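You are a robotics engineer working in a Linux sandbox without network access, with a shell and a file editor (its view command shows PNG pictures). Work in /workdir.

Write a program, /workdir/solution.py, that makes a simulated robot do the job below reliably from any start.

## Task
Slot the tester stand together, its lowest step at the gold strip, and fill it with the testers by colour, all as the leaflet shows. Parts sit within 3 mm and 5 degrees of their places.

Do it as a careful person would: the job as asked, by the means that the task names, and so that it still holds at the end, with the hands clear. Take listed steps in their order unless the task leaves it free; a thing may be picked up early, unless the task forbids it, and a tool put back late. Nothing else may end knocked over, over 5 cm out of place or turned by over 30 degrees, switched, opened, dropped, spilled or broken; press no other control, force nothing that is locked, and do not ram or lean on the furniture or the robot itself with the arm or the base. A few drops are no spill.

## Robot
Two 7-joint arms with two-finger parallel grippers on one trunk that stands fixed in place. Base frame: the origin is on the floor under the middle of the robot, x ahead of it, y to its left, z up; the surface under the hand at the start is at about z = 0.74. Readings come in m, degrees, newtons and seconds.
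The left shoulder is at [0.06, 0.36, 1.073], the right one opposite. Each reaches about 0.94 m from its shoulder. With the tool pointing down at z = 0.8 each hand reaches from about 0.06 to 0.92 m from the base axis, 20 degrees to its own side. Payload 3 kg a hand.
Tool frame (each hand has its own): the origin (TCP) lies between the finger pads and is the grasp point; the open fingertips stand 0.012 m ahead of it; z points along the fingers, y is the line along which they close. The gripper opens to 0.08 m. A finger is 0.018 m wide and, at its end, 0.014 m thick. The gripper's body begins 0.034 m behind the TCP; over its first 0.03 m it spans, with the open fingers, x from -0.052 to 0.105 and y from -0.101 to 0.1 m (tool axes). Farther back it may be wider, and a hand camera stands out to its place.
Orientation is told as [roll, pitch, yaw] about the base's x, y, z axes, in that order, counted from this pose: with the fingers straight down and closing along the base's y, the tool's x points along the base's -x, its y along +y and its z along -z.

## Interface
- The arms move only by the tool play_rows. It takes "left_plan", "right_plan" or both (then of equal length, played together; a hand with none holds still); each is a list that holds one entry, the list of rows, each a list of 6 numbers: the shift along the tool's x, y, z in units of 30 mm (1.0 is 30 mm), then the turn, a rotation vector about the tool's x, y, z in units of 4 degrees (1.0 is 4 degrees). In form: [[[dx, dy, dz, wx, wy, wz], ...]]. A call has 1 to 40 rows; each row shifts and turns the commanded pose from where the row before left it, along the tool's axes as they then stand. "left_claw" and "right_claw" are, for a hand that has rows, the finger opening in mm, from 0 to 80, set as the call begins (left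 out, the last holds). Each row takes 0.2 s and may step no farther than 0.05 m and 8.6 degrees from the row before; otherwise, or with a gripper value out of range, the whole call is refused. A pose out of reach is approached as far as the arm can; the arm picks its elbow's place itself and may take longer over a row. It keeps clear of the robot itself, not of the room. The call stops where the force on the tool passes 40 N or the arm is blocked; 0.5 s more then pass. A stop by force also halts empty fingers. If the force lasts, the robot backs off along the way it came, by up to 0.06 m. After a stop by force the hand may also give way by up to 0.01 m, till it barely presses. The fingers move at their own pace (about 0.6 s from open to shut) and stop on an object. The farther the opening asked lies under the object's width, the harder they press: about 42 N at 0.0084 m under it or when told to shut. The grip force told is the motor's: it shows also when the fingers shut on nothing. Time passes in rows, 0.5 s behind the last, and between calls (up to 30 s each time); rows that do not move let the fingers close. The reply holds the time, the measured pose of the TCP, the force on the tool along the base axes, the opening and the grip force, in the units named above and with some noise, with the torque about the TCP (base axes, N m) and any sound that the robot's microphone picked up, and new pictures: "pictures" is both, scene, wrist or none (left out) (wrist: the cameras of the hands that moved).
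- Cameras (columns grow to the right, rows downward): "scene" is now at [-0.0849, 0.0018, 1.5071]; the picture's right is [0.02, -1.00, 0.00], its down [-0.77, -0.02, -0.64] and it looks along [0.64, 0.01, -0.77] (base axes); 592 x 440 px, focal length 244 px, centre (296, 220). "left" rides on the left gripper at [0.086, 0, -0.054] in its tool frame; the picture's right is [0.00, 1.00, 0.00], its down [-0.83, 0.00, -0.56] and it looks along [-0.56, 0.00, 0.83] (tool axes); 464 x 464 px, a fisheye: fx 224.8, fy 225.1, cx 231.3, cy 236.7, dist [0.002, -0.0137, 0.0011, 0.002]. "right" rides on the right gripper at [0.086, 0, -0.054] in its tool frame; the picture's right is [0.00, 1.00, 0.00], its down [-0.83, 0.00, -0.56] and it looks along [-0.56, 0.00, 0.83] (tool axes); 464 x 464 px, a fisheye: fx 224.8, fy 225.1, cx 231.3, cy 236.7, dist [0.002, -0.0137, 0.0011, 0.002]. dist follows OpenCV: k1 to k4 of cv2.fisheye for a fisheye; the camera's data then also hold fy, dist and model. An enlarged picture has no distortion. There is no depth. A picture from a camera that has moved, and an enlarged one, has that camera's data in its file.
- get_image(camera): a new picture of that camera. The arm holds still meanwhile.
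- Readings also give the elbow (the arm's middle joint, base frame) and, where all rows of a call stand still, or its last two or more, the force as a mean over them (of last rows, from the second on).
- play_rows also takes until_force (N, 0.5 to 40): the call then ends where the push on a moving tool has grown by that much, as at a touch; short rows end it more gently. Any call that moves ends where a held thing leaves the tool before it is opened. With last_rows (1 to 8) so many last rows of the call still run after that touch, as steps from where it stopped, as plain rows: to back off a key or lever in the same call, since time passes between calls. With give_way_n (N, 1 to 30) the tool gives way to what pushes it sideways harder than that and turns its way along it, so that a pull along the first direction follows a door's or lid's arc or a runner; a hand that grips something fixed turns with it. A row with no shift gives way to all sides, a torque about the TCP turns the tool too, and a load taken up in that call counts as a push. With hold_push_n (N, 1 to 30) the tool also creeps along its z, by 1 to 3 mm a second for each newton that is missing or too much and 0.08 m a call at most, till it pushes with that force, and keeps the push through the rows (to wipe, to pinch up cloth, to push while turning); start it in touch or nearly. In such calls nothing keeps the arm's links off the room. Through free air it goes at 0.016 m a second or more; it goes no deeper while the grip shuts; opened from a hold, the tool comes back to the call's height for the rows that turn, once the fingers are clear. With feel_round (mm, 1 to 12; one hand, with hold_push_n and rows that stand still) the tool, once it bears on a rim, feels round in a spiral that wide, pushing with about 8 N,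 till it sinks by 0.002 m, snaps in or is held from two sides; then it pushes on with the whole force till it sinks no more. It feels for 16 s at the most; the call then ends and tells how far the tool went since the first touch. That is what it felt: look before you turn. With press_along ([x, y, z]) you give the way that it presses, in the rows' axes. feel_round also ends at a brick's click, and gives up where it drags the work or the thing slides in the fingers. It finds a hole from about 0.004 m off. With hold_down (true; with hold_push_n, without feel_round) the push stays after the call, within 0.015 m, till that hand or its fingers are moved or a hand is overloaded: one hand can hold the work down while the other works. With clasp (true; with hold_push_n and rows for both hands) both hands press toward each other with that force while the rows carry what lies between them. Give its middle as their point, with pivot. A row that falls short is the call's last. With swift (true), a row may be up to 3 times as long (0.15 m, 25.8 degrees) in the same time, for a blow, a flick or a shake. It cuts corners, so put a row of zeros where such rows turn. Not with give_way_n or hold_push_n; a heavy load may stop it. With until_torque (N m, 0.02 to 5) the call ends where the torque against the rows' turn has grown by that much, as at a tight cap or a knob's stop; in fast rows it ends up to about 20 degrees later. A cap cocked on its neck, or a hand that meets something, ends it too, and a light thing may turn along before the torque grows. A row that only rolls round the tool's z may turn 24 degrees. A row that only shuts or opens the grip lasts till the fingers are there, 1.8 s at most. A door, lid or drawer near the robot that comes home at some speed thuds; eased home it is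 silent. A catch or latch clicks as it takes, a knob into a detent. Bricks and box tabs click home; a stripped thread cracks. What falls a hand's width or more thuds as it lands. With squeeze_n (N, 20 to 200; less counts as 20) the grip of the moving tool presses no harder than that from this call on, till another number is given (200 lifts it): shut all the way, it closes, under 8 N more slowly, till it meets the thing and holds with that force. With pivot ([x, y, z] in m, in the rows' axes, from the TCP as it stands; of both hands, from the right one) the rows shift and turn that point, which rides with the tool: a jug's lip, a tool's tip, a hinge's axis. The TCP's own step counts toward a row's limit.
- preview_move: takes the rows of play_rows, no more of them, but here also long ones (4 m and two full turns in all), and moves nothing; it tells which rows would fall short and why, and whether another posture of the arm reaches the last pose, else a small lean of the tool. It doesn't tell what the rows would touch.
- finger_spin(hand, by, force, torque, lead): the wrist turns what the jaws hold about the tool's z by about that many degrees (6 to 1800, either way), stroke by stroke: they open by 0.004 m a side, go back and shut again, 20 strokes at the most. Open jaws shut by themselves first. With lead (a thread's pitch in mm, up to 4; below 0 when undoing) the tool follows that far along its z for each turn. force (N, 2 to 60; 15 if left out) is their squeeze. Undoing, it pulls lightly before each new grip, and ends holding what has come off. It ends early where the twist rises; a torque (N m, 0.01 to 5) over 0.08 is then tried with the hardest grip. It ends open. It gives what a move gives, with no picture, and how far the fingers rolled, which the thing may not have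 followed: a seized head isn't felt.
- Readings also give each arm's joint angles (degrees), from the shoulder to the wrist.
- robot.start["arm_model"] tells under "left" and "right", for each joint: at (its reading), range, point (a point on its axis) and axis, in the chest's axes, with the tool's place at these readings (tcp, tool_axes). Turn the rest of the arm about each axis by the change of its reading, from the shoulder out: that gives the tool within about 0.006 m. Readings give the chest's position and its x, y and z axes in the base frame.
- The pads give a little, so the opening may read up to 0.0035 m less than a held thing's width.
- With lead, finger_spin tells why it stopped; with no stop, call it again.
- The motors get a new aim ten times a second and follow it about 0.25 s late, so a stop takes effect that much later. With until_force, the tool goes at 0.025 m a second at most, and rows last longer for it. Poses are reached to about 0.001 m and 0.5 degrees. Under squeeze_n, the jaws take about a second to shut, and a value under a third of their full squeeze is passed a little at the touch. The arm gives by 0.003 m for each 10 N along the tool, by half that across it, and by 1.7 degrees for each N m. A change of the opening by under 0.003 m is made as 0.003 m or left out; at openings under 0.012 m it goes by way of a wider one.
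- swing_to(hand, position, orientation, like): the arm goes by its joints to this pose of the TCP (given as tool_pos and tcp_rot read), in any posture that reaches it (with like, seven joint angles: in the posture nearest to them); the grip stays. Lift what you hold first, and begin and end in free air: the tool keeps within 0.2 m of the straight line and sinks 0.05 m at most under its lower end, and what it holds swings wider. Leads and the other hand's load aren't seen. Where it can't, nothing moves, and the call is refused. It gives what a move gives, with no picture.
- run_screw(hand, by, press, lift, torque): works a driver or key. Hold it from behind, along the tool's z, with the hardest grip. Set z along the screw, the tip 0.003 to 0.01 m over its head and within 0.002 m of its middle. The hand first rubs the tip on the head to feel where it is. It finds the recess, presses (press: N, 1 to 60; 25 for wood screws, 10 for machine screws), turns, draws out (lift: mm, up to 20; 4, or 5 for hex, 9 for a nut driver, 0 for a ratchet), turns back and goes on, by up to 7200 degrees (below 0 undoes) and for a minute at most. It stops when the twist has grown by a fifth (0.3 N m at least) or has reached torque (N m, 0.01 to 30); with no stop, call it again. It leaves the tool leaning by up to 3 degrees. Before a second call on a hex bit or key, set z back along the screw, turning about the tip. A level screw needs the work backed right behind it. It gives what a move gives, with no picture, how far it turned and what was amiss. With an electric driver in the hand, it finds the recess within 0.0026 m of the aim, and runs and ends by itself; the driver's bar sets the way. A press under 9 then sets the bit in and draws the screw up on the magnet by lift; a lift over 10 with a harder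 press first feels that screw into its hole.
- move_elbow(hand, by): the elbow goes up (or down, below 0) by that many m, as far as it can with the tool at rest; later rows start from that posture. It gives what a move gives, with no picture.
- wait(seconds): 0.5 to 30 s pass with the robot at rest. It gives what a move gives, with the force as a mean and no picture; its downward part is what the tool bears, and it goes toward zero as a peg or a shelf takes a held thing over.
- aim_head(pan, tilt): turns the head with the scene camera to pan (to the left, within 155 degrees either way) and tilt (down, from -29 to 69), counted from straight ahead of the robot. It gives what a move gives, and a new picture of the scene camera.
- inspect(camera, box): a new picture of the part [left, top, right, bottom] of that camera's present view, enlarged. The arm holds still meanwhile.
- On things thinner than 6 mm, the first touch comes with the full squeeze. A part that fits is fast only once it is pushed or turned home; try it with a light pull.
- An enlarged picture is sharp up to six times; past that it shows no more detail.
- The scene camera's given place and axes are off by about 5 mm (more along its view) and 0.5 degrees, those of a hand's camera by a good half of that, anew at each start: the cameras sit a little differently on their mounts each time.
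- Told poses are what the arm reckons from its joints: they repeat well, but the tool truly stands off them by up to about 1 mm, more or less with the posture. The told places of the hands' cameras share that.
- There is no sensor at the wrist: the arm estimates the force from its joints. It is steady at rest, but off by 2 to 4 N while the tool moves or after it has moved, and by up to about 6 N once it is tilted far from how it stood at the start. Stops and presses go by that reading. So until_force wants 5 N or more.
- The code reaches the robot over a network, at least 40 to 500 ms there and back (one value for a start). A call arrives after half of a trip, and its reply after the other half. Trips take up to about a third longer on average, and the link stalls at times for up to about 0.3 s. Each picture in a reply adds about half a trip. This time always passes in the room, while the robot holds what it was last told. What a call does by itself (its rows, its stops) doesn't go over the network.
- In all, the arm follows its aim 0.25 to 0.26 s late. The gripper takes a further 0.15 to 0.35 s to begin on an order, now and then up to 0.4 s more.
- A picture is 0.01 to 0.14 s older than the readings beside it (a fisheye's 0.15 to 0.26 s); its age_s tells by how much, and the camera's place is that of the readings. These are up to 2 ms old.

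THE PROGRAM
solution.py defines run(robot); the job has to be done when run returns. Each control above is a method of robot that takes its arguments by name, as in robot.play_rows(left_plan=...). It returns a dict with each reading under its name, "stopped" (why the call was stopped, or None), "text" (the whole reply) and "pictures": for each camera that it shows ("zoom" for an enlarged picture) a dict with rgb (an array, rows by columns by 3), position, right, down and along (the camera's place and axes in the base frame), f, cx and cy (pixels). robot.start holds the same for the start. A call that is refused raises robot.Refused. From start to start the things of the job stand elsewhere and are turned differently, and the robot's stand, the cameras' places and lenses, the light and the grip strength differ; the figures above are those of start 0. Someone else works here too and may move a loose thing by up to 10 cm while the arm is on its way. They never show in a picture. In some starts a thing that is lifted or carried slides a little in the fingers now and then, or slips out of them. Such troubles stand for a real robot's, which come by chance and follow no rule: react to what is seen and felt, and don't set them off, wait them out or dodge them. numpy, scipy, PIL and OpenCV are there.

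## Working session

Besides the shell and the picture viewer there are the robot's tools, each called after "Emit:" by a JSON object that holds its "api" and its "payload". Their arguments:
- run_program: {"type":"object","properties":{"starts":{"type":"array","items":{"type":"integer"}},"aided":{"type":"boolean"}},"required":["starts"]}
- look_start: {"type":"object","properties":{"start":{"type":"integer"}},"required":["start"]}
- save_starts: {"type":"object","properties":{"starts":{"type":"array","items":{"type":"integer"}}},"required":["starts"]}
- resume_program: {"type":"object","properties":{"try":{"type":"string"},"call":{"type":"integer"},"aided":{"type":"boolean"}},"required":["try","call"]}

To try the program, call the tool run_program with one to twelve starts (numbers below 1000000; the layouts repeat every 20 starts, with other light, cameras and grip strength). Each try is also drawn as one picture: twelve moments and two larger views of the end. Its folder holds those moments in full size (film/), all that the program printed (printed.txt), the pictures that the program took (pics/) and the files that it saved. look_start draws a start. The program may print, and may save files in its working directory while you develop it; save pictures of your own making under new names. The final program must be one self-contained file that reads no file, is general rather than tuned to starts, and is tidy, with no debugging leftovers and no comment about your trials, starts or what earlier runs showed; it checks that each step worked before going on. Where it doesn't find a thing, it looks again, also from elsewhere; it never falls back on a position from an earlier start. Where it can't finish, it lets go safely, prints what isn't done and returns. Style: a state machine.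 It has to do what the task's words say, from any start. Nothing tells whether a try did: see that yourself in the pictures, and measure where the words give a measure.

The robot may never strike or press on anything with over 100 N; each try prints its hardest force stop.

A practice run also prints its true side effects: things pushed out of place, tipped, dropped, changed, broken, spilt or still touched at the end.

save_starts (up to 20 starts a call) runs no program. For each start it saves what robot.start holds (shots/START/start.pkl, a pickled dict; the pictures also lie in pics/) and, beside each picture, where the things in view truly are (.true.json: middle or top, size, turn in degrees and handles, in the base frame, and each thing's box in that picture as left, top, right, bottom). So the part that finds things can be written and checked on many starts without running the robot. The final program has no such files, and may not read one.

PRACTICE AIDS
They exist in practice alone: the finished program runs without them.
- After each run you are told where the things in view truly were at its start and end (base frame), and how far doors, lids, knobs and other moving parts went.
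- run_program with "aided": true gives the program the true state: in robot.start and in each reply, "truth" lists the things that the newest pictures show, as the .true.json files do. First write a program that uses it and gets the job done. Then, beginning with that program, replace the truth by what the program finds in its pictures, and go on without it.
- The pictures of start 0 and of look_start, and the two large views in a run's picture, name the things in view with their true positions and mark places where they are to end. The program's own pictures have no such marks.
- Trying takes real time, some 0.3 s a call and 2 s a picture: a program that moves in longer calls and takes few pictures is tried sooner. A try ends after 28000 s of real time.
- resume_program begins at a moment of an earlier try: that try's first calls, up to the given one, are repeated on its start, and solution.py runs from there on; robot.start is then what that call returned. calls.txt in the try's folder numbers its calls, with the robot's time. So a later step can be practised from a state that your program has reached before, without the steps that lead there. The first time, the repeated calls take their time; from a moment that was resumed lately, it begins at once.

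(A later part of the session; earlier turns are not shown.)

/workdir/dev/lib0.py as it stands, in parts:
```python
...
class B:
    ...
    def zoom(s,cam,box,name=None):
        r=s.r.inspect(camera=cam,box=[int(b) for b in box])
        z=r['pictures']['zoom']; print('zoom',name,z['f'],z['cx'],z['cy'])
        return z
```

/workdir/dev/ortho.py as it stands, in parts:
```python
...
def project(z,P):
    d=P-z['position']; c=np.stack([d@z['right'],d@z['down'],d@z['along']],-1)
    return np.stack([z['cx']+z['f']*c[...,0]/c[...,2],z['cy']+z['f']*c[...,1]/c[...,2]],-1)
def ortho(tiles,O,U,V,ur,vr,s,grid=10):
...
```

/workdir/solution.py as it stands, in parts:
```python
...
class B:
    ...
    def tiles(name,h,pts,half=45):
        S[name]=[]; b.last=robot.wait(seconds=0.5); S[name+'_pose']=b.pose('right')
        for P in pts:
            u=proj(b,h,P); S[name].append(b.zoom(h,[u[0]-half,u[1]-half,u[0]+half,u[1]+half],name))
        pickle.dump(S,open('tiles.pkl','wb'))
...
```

Emit:
{"api": "run_program", "payload": {"starts": [0]}}

```text
start 0: the program ran to its end; ended at 94 s after 61 calls; force stops 0; side effects: stand cheek is still touched; picture: runs/009_start0/film.png
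truly, at the start (base frame, m): stand plinth middle [0.588, -0.025, 0.753], turned -7.0 degrees; stepped cheek middle [0.635, -0.192, 0.82], turned 0.0 degrees; stepped cheek middle [0.634, -0.242, 0.82], turned 0.0 degrees; cross brace middle [0.634, -0.292, 0.766], turned 0.0 degrees; header sign middle [0.634, -0.342, 0.801], turned 0.0 degrees; tester pot middle [0.379, -0.223, 0.76], turned 20.0 degrees; tester pot middle [0.343, 0.102, 0.76], turned 78.0 degrees; tester pot middle [0.343, -0.374, 0.76], turned -153.0 degrees; pot shelf middle [0.561, 0.3, 0.746], turned 3.0 degrees; tester dropper middle [0.482, 0.5, 0.784], turned 134.0 degrees; tester dropper middle [0.405, -0.32, 0.784], turned -160.0 degrees; tester dropper middle [0.408, 0.093, 0.784], turned 99.0 degrees; tester dropper middle [0.409, -0.04, 0.784], turned -175.0 degrees; bottle shelf middle [0.566, 0.216, 0.746], turned 0.0 degrees; tester spray middle [0.394, 0.018, 0.784], turned -60.0 degrees; tester spray middle [0.588, -0.447, 0.784], turned 37.0 degrees
truly, at the end (base frame, m): stand plinth middle [0.588, -0.025, 0.753], turned -7.0 degrees; stepped cheek middle [0.525, -0.299, 1.07], turned 0.0 degrees; stepped cheek middle [0.634, -0.242, 0.82], turned 0.0 degrees; cross brace middle [0.634, -0.292, 0.766], turned 0.0 degrees; header sign middle [0.634, -0.342, 0.801], turned 0.0 degrees; tester pot middle [0.379, -0.223, 0.76], turned 20.0 degrees; tester pot middle [0.343, 0.102, 0.76], turned 78.0 degrees; tester pot middle [0.343, -0.374, 0.76], turned -153.0 degrees; pot shelf middle [0.561, 0.3, 0.746], turned 3.0 degrees; tester dropper middle [0.482, 0.5, 0.784], turned 134.0 degrees; tester dropper middle [0.403, -0.321, 0.784], turned -161.0 degrees; tester dropper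 middle [0.408, 0.093, 0.784], turned 99.0 degrees; tester dropper middle [0.409, -0.04, 0.784], turned -175.0 degrees; bottle shelf middle [0.566, 0.216, 0.746], turned 0.0 degrees; tester spray middle [0.395, 0.019, 0.784], turned -61.0 degrees; tester spray middle [0.588, -0.447, 0.784], turned 37.0 degrees
7716] [0.1, 0.2, -0.1] F [-1.2, 0.0, 0.5] gap 0.05 0.1 q [12.5, 14.8, 5.6, 162.1, -19.8, 3.6, 37.8] 
claw 0.0392 42.1 [0.3788, -0.2231, 0.7719] [-0.7, -0.1, 0.1]
right -> [ 0.379 -0.223  0.95 ] at [ 0.3784 -0.2222  0.9501] [-0.1, -0.1, -0.1] F [0.3, -0.5, -1.3] gap 0.0392 42.2 q [4.5, -25.5, 21.2, 163.3, 13.4, 41.4, 13.8] 
right -> [ 0.5  -0.05  1.08] at [ 0.4986 -0.0506  1.0805] [-0.2, 0.0, 89.8] F [-1.4, -1.3, -1.1] gap 0.0392 41.9 q [16.3, -2.4, 18.7, 119.9, 0.8, 62.2, -55.2] 
zoom pot 1269.9 239.6 188.9
right -> [ 0.379 -0.223  0.95 ] at [ 0.3783 -0.2229  0.9507] [0.0, -0.1, -0.1] F [0.9, 0.0, 0.0] gap 0.0392 42.4 q [4.2, -25.8, 21.4, 163.3, 13.8, 41.6, 13.4] 
right -> [ 0.379  -0.223   0.7725] at [ 0.3788 -0.2232  0.7728] [-0.1, 0.1, 0.0] F [0.5, -0.9, 0.3] gap 0.0392 41.9 q [8.0, 14.9, 7.9, 161.6, -28.8, 4.4, 44.4] 
claw 0.05 0.1 [0.3792, -0.2231, 0.7725] [-0.8, 0.0, -0.5]
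right -> [ 0.379 -0.223  0.95 ] at [ 0.3784 -0.223   0.95  ] [-0.1, 0.0, 0.0] F [0.9, -0.6, -0.9] gap 0.05 0.1 q [-1.2, -26.6, 27.5, 163.0, 17.7, 42.3, 10.4] 
right -> [ 0.659 -0.192  0.95 ] at [ 0.6591 -0.192   0.9499] [0.2, 0.1, 0.0] F [-0.5, -0.6, 0.2] gap 0.0302 0.0 q [-7.4, 22.3, 24.9, 109.4, -11.6, 50.9, 23.3] 
right -> [ 0.659 -0.192  0.835] at [ 0.6602 -0.1918  0.8495] [0.2, -0.4, -0.1] F [-1.7, 1.0, 0.8] gap 0.0302 0.0 q [-5.8, 32.5, 22.3, 110.7, -18.3, 39.8, 27.6] stopped in row 12 (right hand): the force on the tool changed by as much as was asked; the commanded pose now lies on the row's line, as far along as the tool got
claw 0.0086 42.5 [0.6593, -0.1919, 0.8496] [-0.1, -0.1, -0.5]
right -> [ 0.659 -0.192  0.95 ] at [ 0.6592 -0.1927  0.9494] [0.2, 0.3, -0.1] F [0.0, -0.4, -1.7] gap 0.0086 41.9 q [-8.1, 22.4, 25.6, 109.4, -11.8, 51.0, 23.4] 
right -> [ 0.5  -0.05  1.02] at [ 0.4996 -0.0504  1.0196] [0.2, 0.0, 0.3] F [-0.6, 0.1, -1.5] gap 0.0086 41.9 q [0.4, 1.7, 34.9, 124.8, -1.0, 53.6, 35.7] 
zoom cheek 1257.8 92.9 230.0
right -> [ 0.5  -0.05  1.12] at [ 0.4995 -0.0498  1.1207] [-0.3, 0.3, 89.5] F [-0.5, 0.0, -1.7] gap 0.0086 41.7 q [2.4, -4.2, 32.1, 115.3, 2.0, 68.2, -55.8] 
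zoom cheek_y 1712.3 242.3 276.2
right -> [ 0.55 -0.3   1.1 ] at [ 0.5496 -0.2995  1.099 ] [0.3, 0.1, 0.2] F [0.0, 0.9, -1.3] gap 0.0086 42.1 q [-17.6, -11.4, 23.2, 126.1, 5.2, 64.5, 2.7] 
left -> [0.4  0.5  1.15] at [0.3995 0.4994 1.1511] [0.1, -55.7, -89.8] F [0.0, -2.4, 2.4] gap 0.0799 0.1 q [9.1, -21.9, -47.6, 129.1, 29.5, 98.6, -125.6] 
zoom None 1261.0 -87.1 362.4
zoom None 961.4 576.2 476.5
```

```bash
cd /workdir; grep "claw\|stopped" runs/009_start0/printed.txt; cat > tmp/o.py <<'E'
import sys;sys.path.insert(0,'dev')
from ortho import *
import pickle,glob
S=pickle.load(open('runs/009_start0/tiles.pkl','rb'))
def O(n,ur,vr,s,g=10): return ortho(S[n],S[n+'_pose'][0],[1,0,0],[0,0,1],ur,vr,s,g)[0]
a=np.hstack([O('hand_x',(-130,130),(-30,220),3,20),O('hand_y',(-130,130),(-30,220),3,20)])
b=np.hstack([O('spray',(-45,45),(-85,40),5),O('drop',(-45,45),(-85,40),5),O('pot',(-45,45),(-85,40),5)])
b=np.pad(b,((0,0),(0,a.shape[1]-b.shape[1]),(0,0)))
cv2.imwrite('tmp/a.png',np.vstack([a,b]))
E
python3 tmp/o.py
```

```text
claw 0.018 41.8 [0.3938, 0.0167, 0.8155] [-2.1, 0.2, 0.6]
claw 0.05 0.1 [0.3952, 0.0183, 0.8159] [0.3, -0.5, 0.2]
claw 0.0256 42.4 [0.4056, -0.3194, 0.8029] [-0.2, 0.3, 0.3]
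claw 0.05 0.0 [0.404, -0.3209, 0.8042] [0.7, 0.5, -0.4]
claw 0.0392 42.1 [0.3788, -0.2231, 0.7719] [-0.7, -0.1, 0.1]
claw 0.05 0.1 [0.3792, -0.2231, 0.7725] [-0.8, 0.0, -0.5]
right -> [ 0.659 -0.192  0.835] at [ 0.6602 -0.1918  0.8495] [0.2, -0.4, -0.1] F [-1.7, 1.0, 0.8] gap 0.0302 0.0 q [-5.8, 32.5, 22.3, 110.7, -18.3, 39.8, 27.6] stopped in row 12 (right hand): the force on the tool changed by as much as was asked; the commanded pose now lies on the row's line, as far along as the tool got
claw 0.0086 42.5 [0.6593, -0.1919, 0.8496] [-0.1, -0.1, -0.5]
```

View /workdir/tmp/a.png

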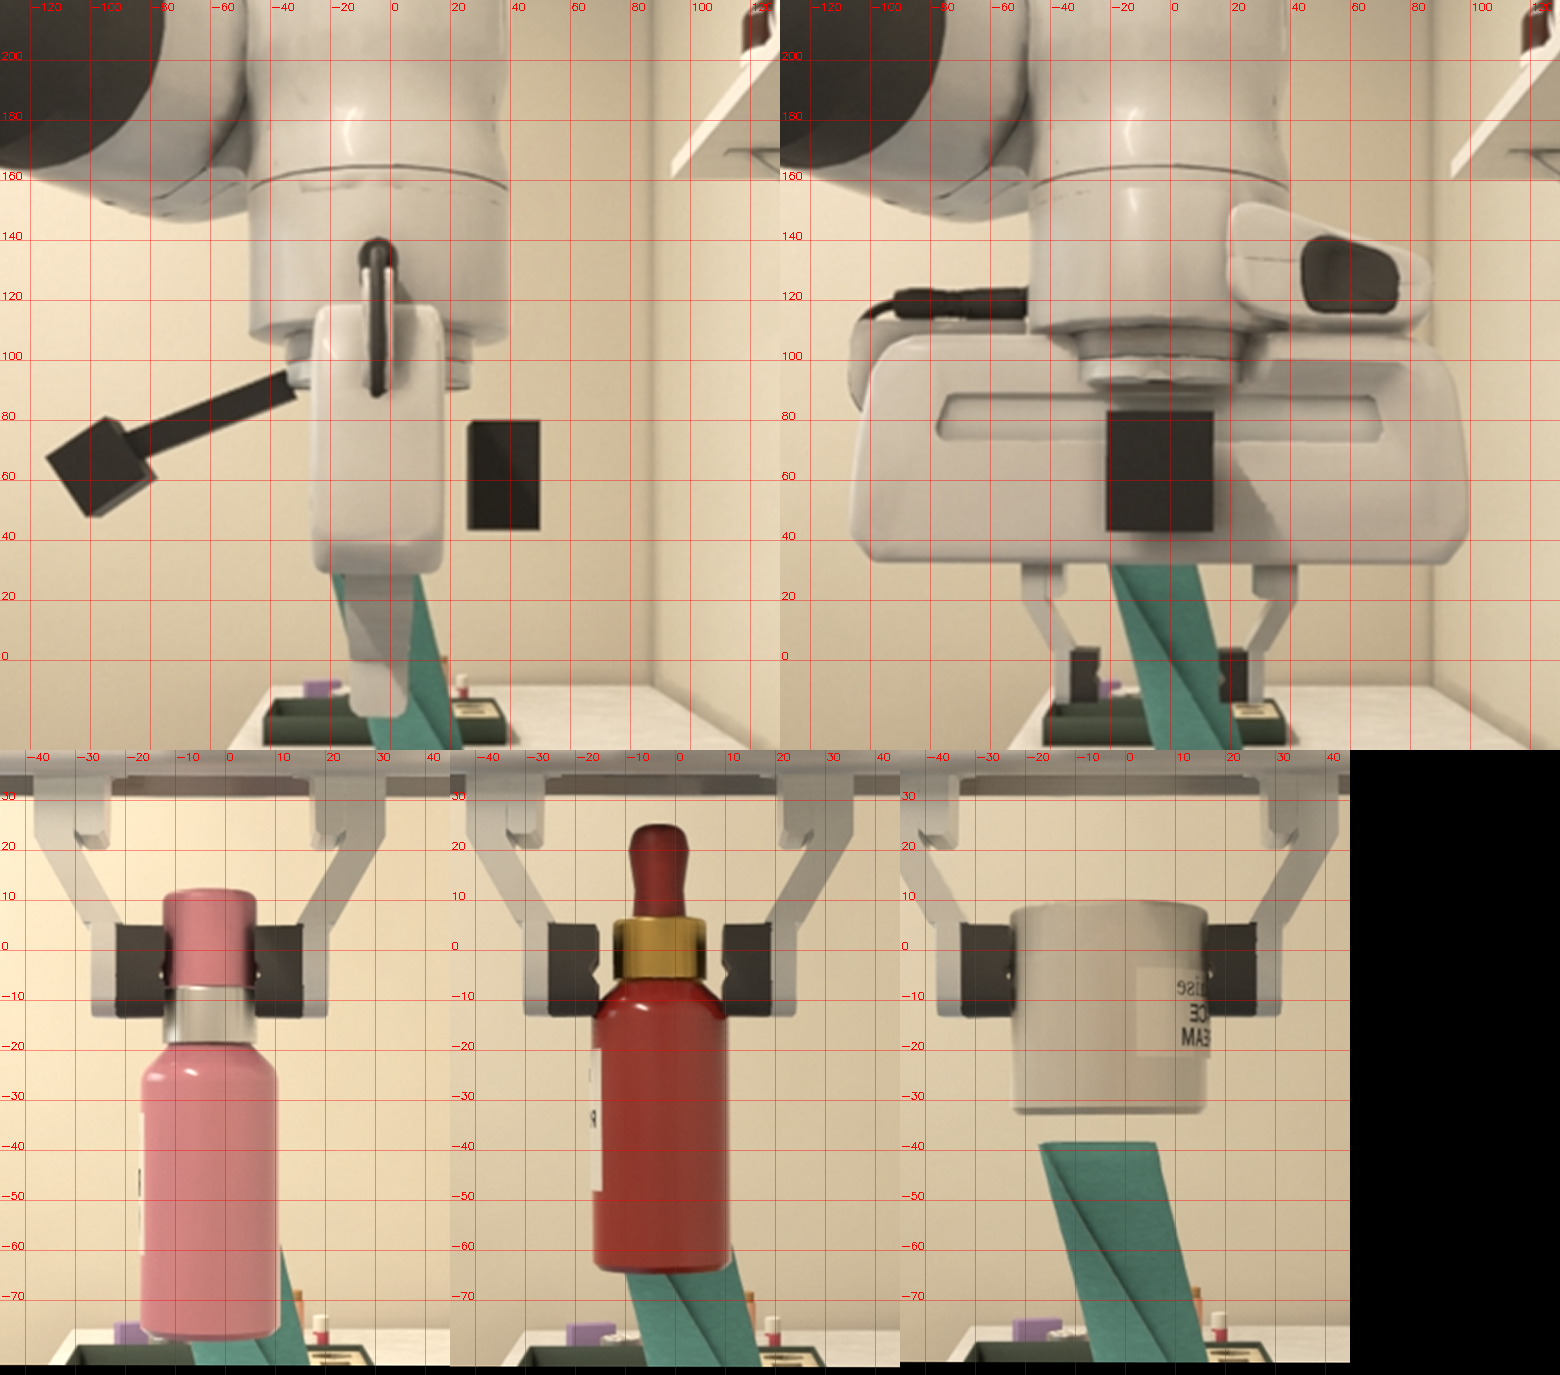

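```bash
cd /workdir
cat > tmp/o.py <<'E'
import sys;sys.path.insert(0,'dev')
from ortho import *
import pickle,glob,json
S=pickle.load(open('runs/009_start0/tiles.pkl','rb'))
def O(n,ur,vr,s,g=10,dy=0): return ortho(S[n],S[n+'_pose'][0]+[0,dy,0],[1,0,0],[0,0,1],ur,vr,s,g)[0]
def L(f):
    z={k:np.array(v) for k,v in json.load(open(f[:-4]+'.json')).items()};z['rgb']=cv2.imread(f)[...,::-1];return z
fs=sorted(glob.glob('runs/009_start0/pics/*zoom.png'))
a=O('cheek',(25,95),(-15,55),7,dy=0.0045)
b=O('cheek_y',(-20,20),(-110,-40),7,dy=0.055)
c=cv2.resize(cv2.imread(sorted(glob.glob('runs/009_start0/pics/*right.png'))[-1]),(490,490))
top=np.hstack([a,b,c])
r=ortho([L(fs[-2])],[0.634,-0.267,0.76],[1,0,0],[0,1,0],(-160,160),(-130,130),2,20)[0]
l=cv2.imread(fs[-1]);l=np.pad(l,((0,80),(0,top.shape[1]-r.shape[1]-592),(0,0)))
cv2.imwrite('tmp/a.png',np.vstack([top,np.hstack([r,l])]))
print({k:v for k,v in L(fs[-1]).items() if k!='rgb'})
E
python3 tmp/o.py
```

```text
{'position': array([-0.085 ,  0.0018,  1.5071]), 'right': array([ 0.023 , -0.9997,  0.    ]), 'down': array([-0.7678, -0.0176, -0.6405]), 'along': array([ 0.6403,  0.0147, -0.768 ]), 'f': array(961.4), 'cx': array(576.2), 'cy': array(476.5), 'age_s': array(0.02)}
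```

View /workdir/tmp/a.png

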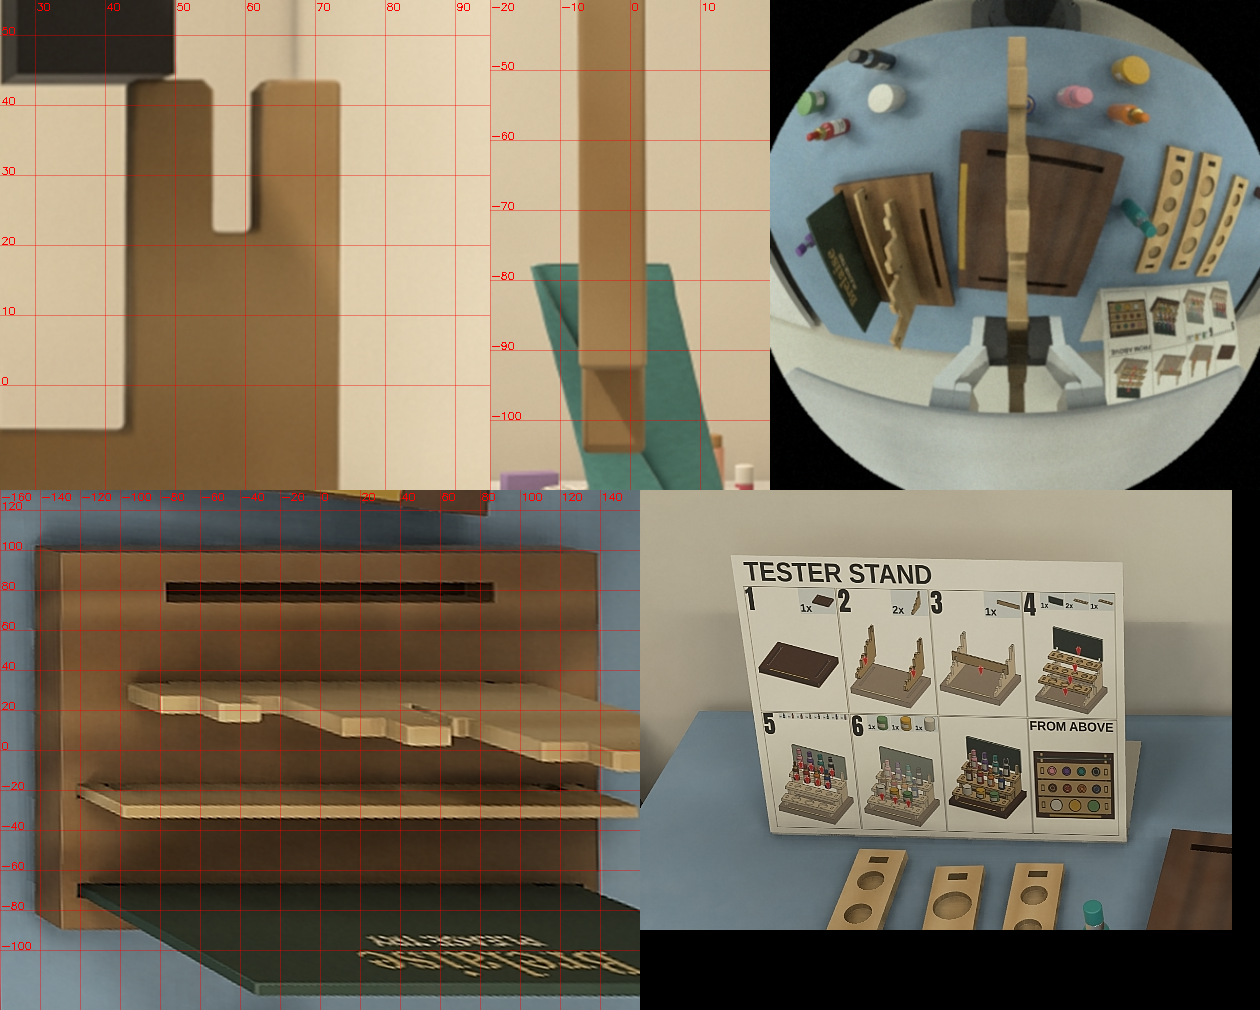

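```bash
cd /workdir
cat > dev/truth.py <<'E'
import json,numpy as np
NAMES=['plinth','cheek1','cheek2','brace','sign','white','yellow','green','pshelf','brown','red','orange','blue','bshelf','pink','purple']
def truth(s):
    t=json.load(open(f'/workdir/shots/{s%20}/pics/000_scene.true.json'))['things']
    return t
E
cat > tmp/o.py <<'E'
import sys;sys.path.insert(0,'dev')
from ortho import project
from truth import *
import pickle,cv2
rows={}
for s in list(range(20))+list(range(20,30)):
    if s<20: z=pickle.load(open(f'shots/{s}/start.pkl','rb'))['pictures']['scene']; Z=[z]
    else: S=pickle.load(open(f'runs/008_start{s}/survey.pkl','rb')); Z=S['tiles']
    T=truth(s)
    if len(T)!=16 or [t['name'] for t in T]!=[t['name'] for t in truth(0)]: print('order',s,[t['name'] for t in T]); continue
    for z in Z:
        im=z['rgb'].astype(float);h,w=im.shape[:2]
        m=(im[...,2]>im[...,0]*1.15)&(im[...,1]>im[...,0]*1.05)&(im[...,2]>60)
        tab=np.median(im[m],0)
        rows.setdefault('table',[]).append(tab)
        if s<20: continue
        n=im/tab*[110,140,165]
        for nm,t in zip(NAMES,T):
            c=np.array(t['centre'])
            y=np.radians(t['yaw']);R=np.array([[np.cos(y),-np.sin(y),0],[np.sin(y),np.cos(y),0],[0,0,1]])
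            if nm in('plinth',): P={nm:[[x,yy,.013] for x in(-.05,0,.05) for yy in(-.05,0,.05)],'gold':[[x,-.105,.013] for x in np.linspace(-.06,.06,9)]}
            elif 'shelf' in nm: P={'shelf':[[x,yy,.006] for x in(-.1,-.05,0.04,.1) for yy in(-.016,.016)]}
            elif nm=='sign': P={nm:[[x,0,0] for x in(-.1,-.05,0,.05)],'rack':[[-.125,yy,-.041] for yy in np.linspace(.02,.14,8)]}
            elif nm in('white','yellow','green'): P={nm:[[x,yy,.02] for x in(-.005,0,.005) for yy in(-.005,0,.005)]}
            elif 'cheek' in nm or nm=='brace': continue
            else: P={nm:[[0,0,h_] for h_ in np.linspace(-.01,.04,12)]}
            for k,p in P.items():
                q=project(z,c+np.array(p)@R.T).round().astype(int)
                if (q<0).any() or (q[:,0]>=w).any() or (q[:,1]>=h).any(): continue
                rows.setdefault(k,[]).append(np.median(n[q[:,1],q[:,0]],0))
for k,v in rows.items():
    v=np.array(v,np.float32); hsv=cv2.cvtColor(v[None]/255,cv2.COLOR_RGB2HSV)[0]
    if k in('pink','red','brown'): hsv[:,0]=(hsv[:,0]+180)%360-180
    print(k.ljust(7),len(v),np.median(v,0).round(),'H',np.percentile(hsv[:,0],[0,25,50,75,100]).round(),'S',np.percentile(hsv[:,1],[0,25,50,75,100]).round(2),'V',np.percentile(hsv[:,2],[0,25,50,75,100]).round(2))
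E
python3 tmp/o.py
```

```text
table   40 [116. 134. 150.] H [197. 202. 205. 208. 212.] S [0.14 0.18 0.2  0.23 0.34] V [0.45 0.53 0.59 0.64 0.71]
yellow  13 [188. 165.  59.] H [47. 48. 48. 50. 52.] S [0.66 0.68 0.69 0.7  0.73] V [0.67 0.72 0.74 0.77 0.87]
shelf   20 [168. 150. 110.] H [40. 41. 43. 45. 46.] S [0.22 0.32 0.33 0.35 0.39] V [0.38 0.62 0.66 0.67 0.84]
brown   11 [87. 72. 51.] H [-59.  25.  34.  43.  50.] S [0.02 0.39 0.4  0.47 0.62] V [0.31 0.33 0.34 0.36 0.53]
orange  14 [176. 118.  54.] H [29. 31. 31. 32. 35.] S [0.57 0.64 0.67 0.69 0.73] V [0.55 0.62 0.69 0.73 1.01]
blue    15 [ 65.  79. 128.] H [193. 222. 226. 229. 242.] S [0.14 0.36 0.48 0.52 0.58] V [0.33 0.46 0.5  0.53 0.72]
pink    14 [182. 140. 159.] H [-33. -28. -23. -22. -11.] S [0.2  0.24 0.25 0.27 0.28] V [0.63 0.69 0.71 0.76 0.96]
plinth  15 [78. 64. 53.] H [24. 26. 27. 28. 29.] S [0.27 0.32 0.34 0.36 0.4 ] V [0.27 0.3  0.31 0.34 0.42]
gold    16 [150. 129.  60.] H [21. 35. 45. 46. 47.] S [0.25 0.5  0.59 0.61 0.62] V [0.21 0.32 0.59 0.61 0.7 ]
sign    10 [41. 48. 41.] H [ 83.  93. 115. 133. 137.] S [0.14 0.18 0.19 0.19 0.23] V [0.17 0.18 0.19 0.21 0.32]
rack    10 [104.  84.  58.] H [33. 34. 34. 34. 40.] S [0.31 0.44 0.44 0.45 0.52] V [0.35 0.4  0.41 0.44 0.5 ]
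white   13 [188. 199. 198.] H [102. 152. 168. 173. 185.] S [0.05 0.06 0.06 0.07 0.09] V [0.76 0.77 0.78 0.82 0.96]
green   10 [108. 154. 110.] H [114. 121. 121. 122. 123.] S [0.29 0.3  0.3  0.3  0.33] V [0.55 0.59 0.6  0.61 0.71]
red     10 [118.  63.  53.] H [ 3.  5. 11. 14. 42.] S [0.37 0.51 0.58 0.62 0.63] V [0.4  0.46 0.46 0.51 0.53]
purple  12 [ 96.  82. 138.] H [240. 251. 254. 258. 261.] S [0.34 0.36 0.4  0.43 0.46] V [0.45 0.5  0.54 0.59 0.64]
```

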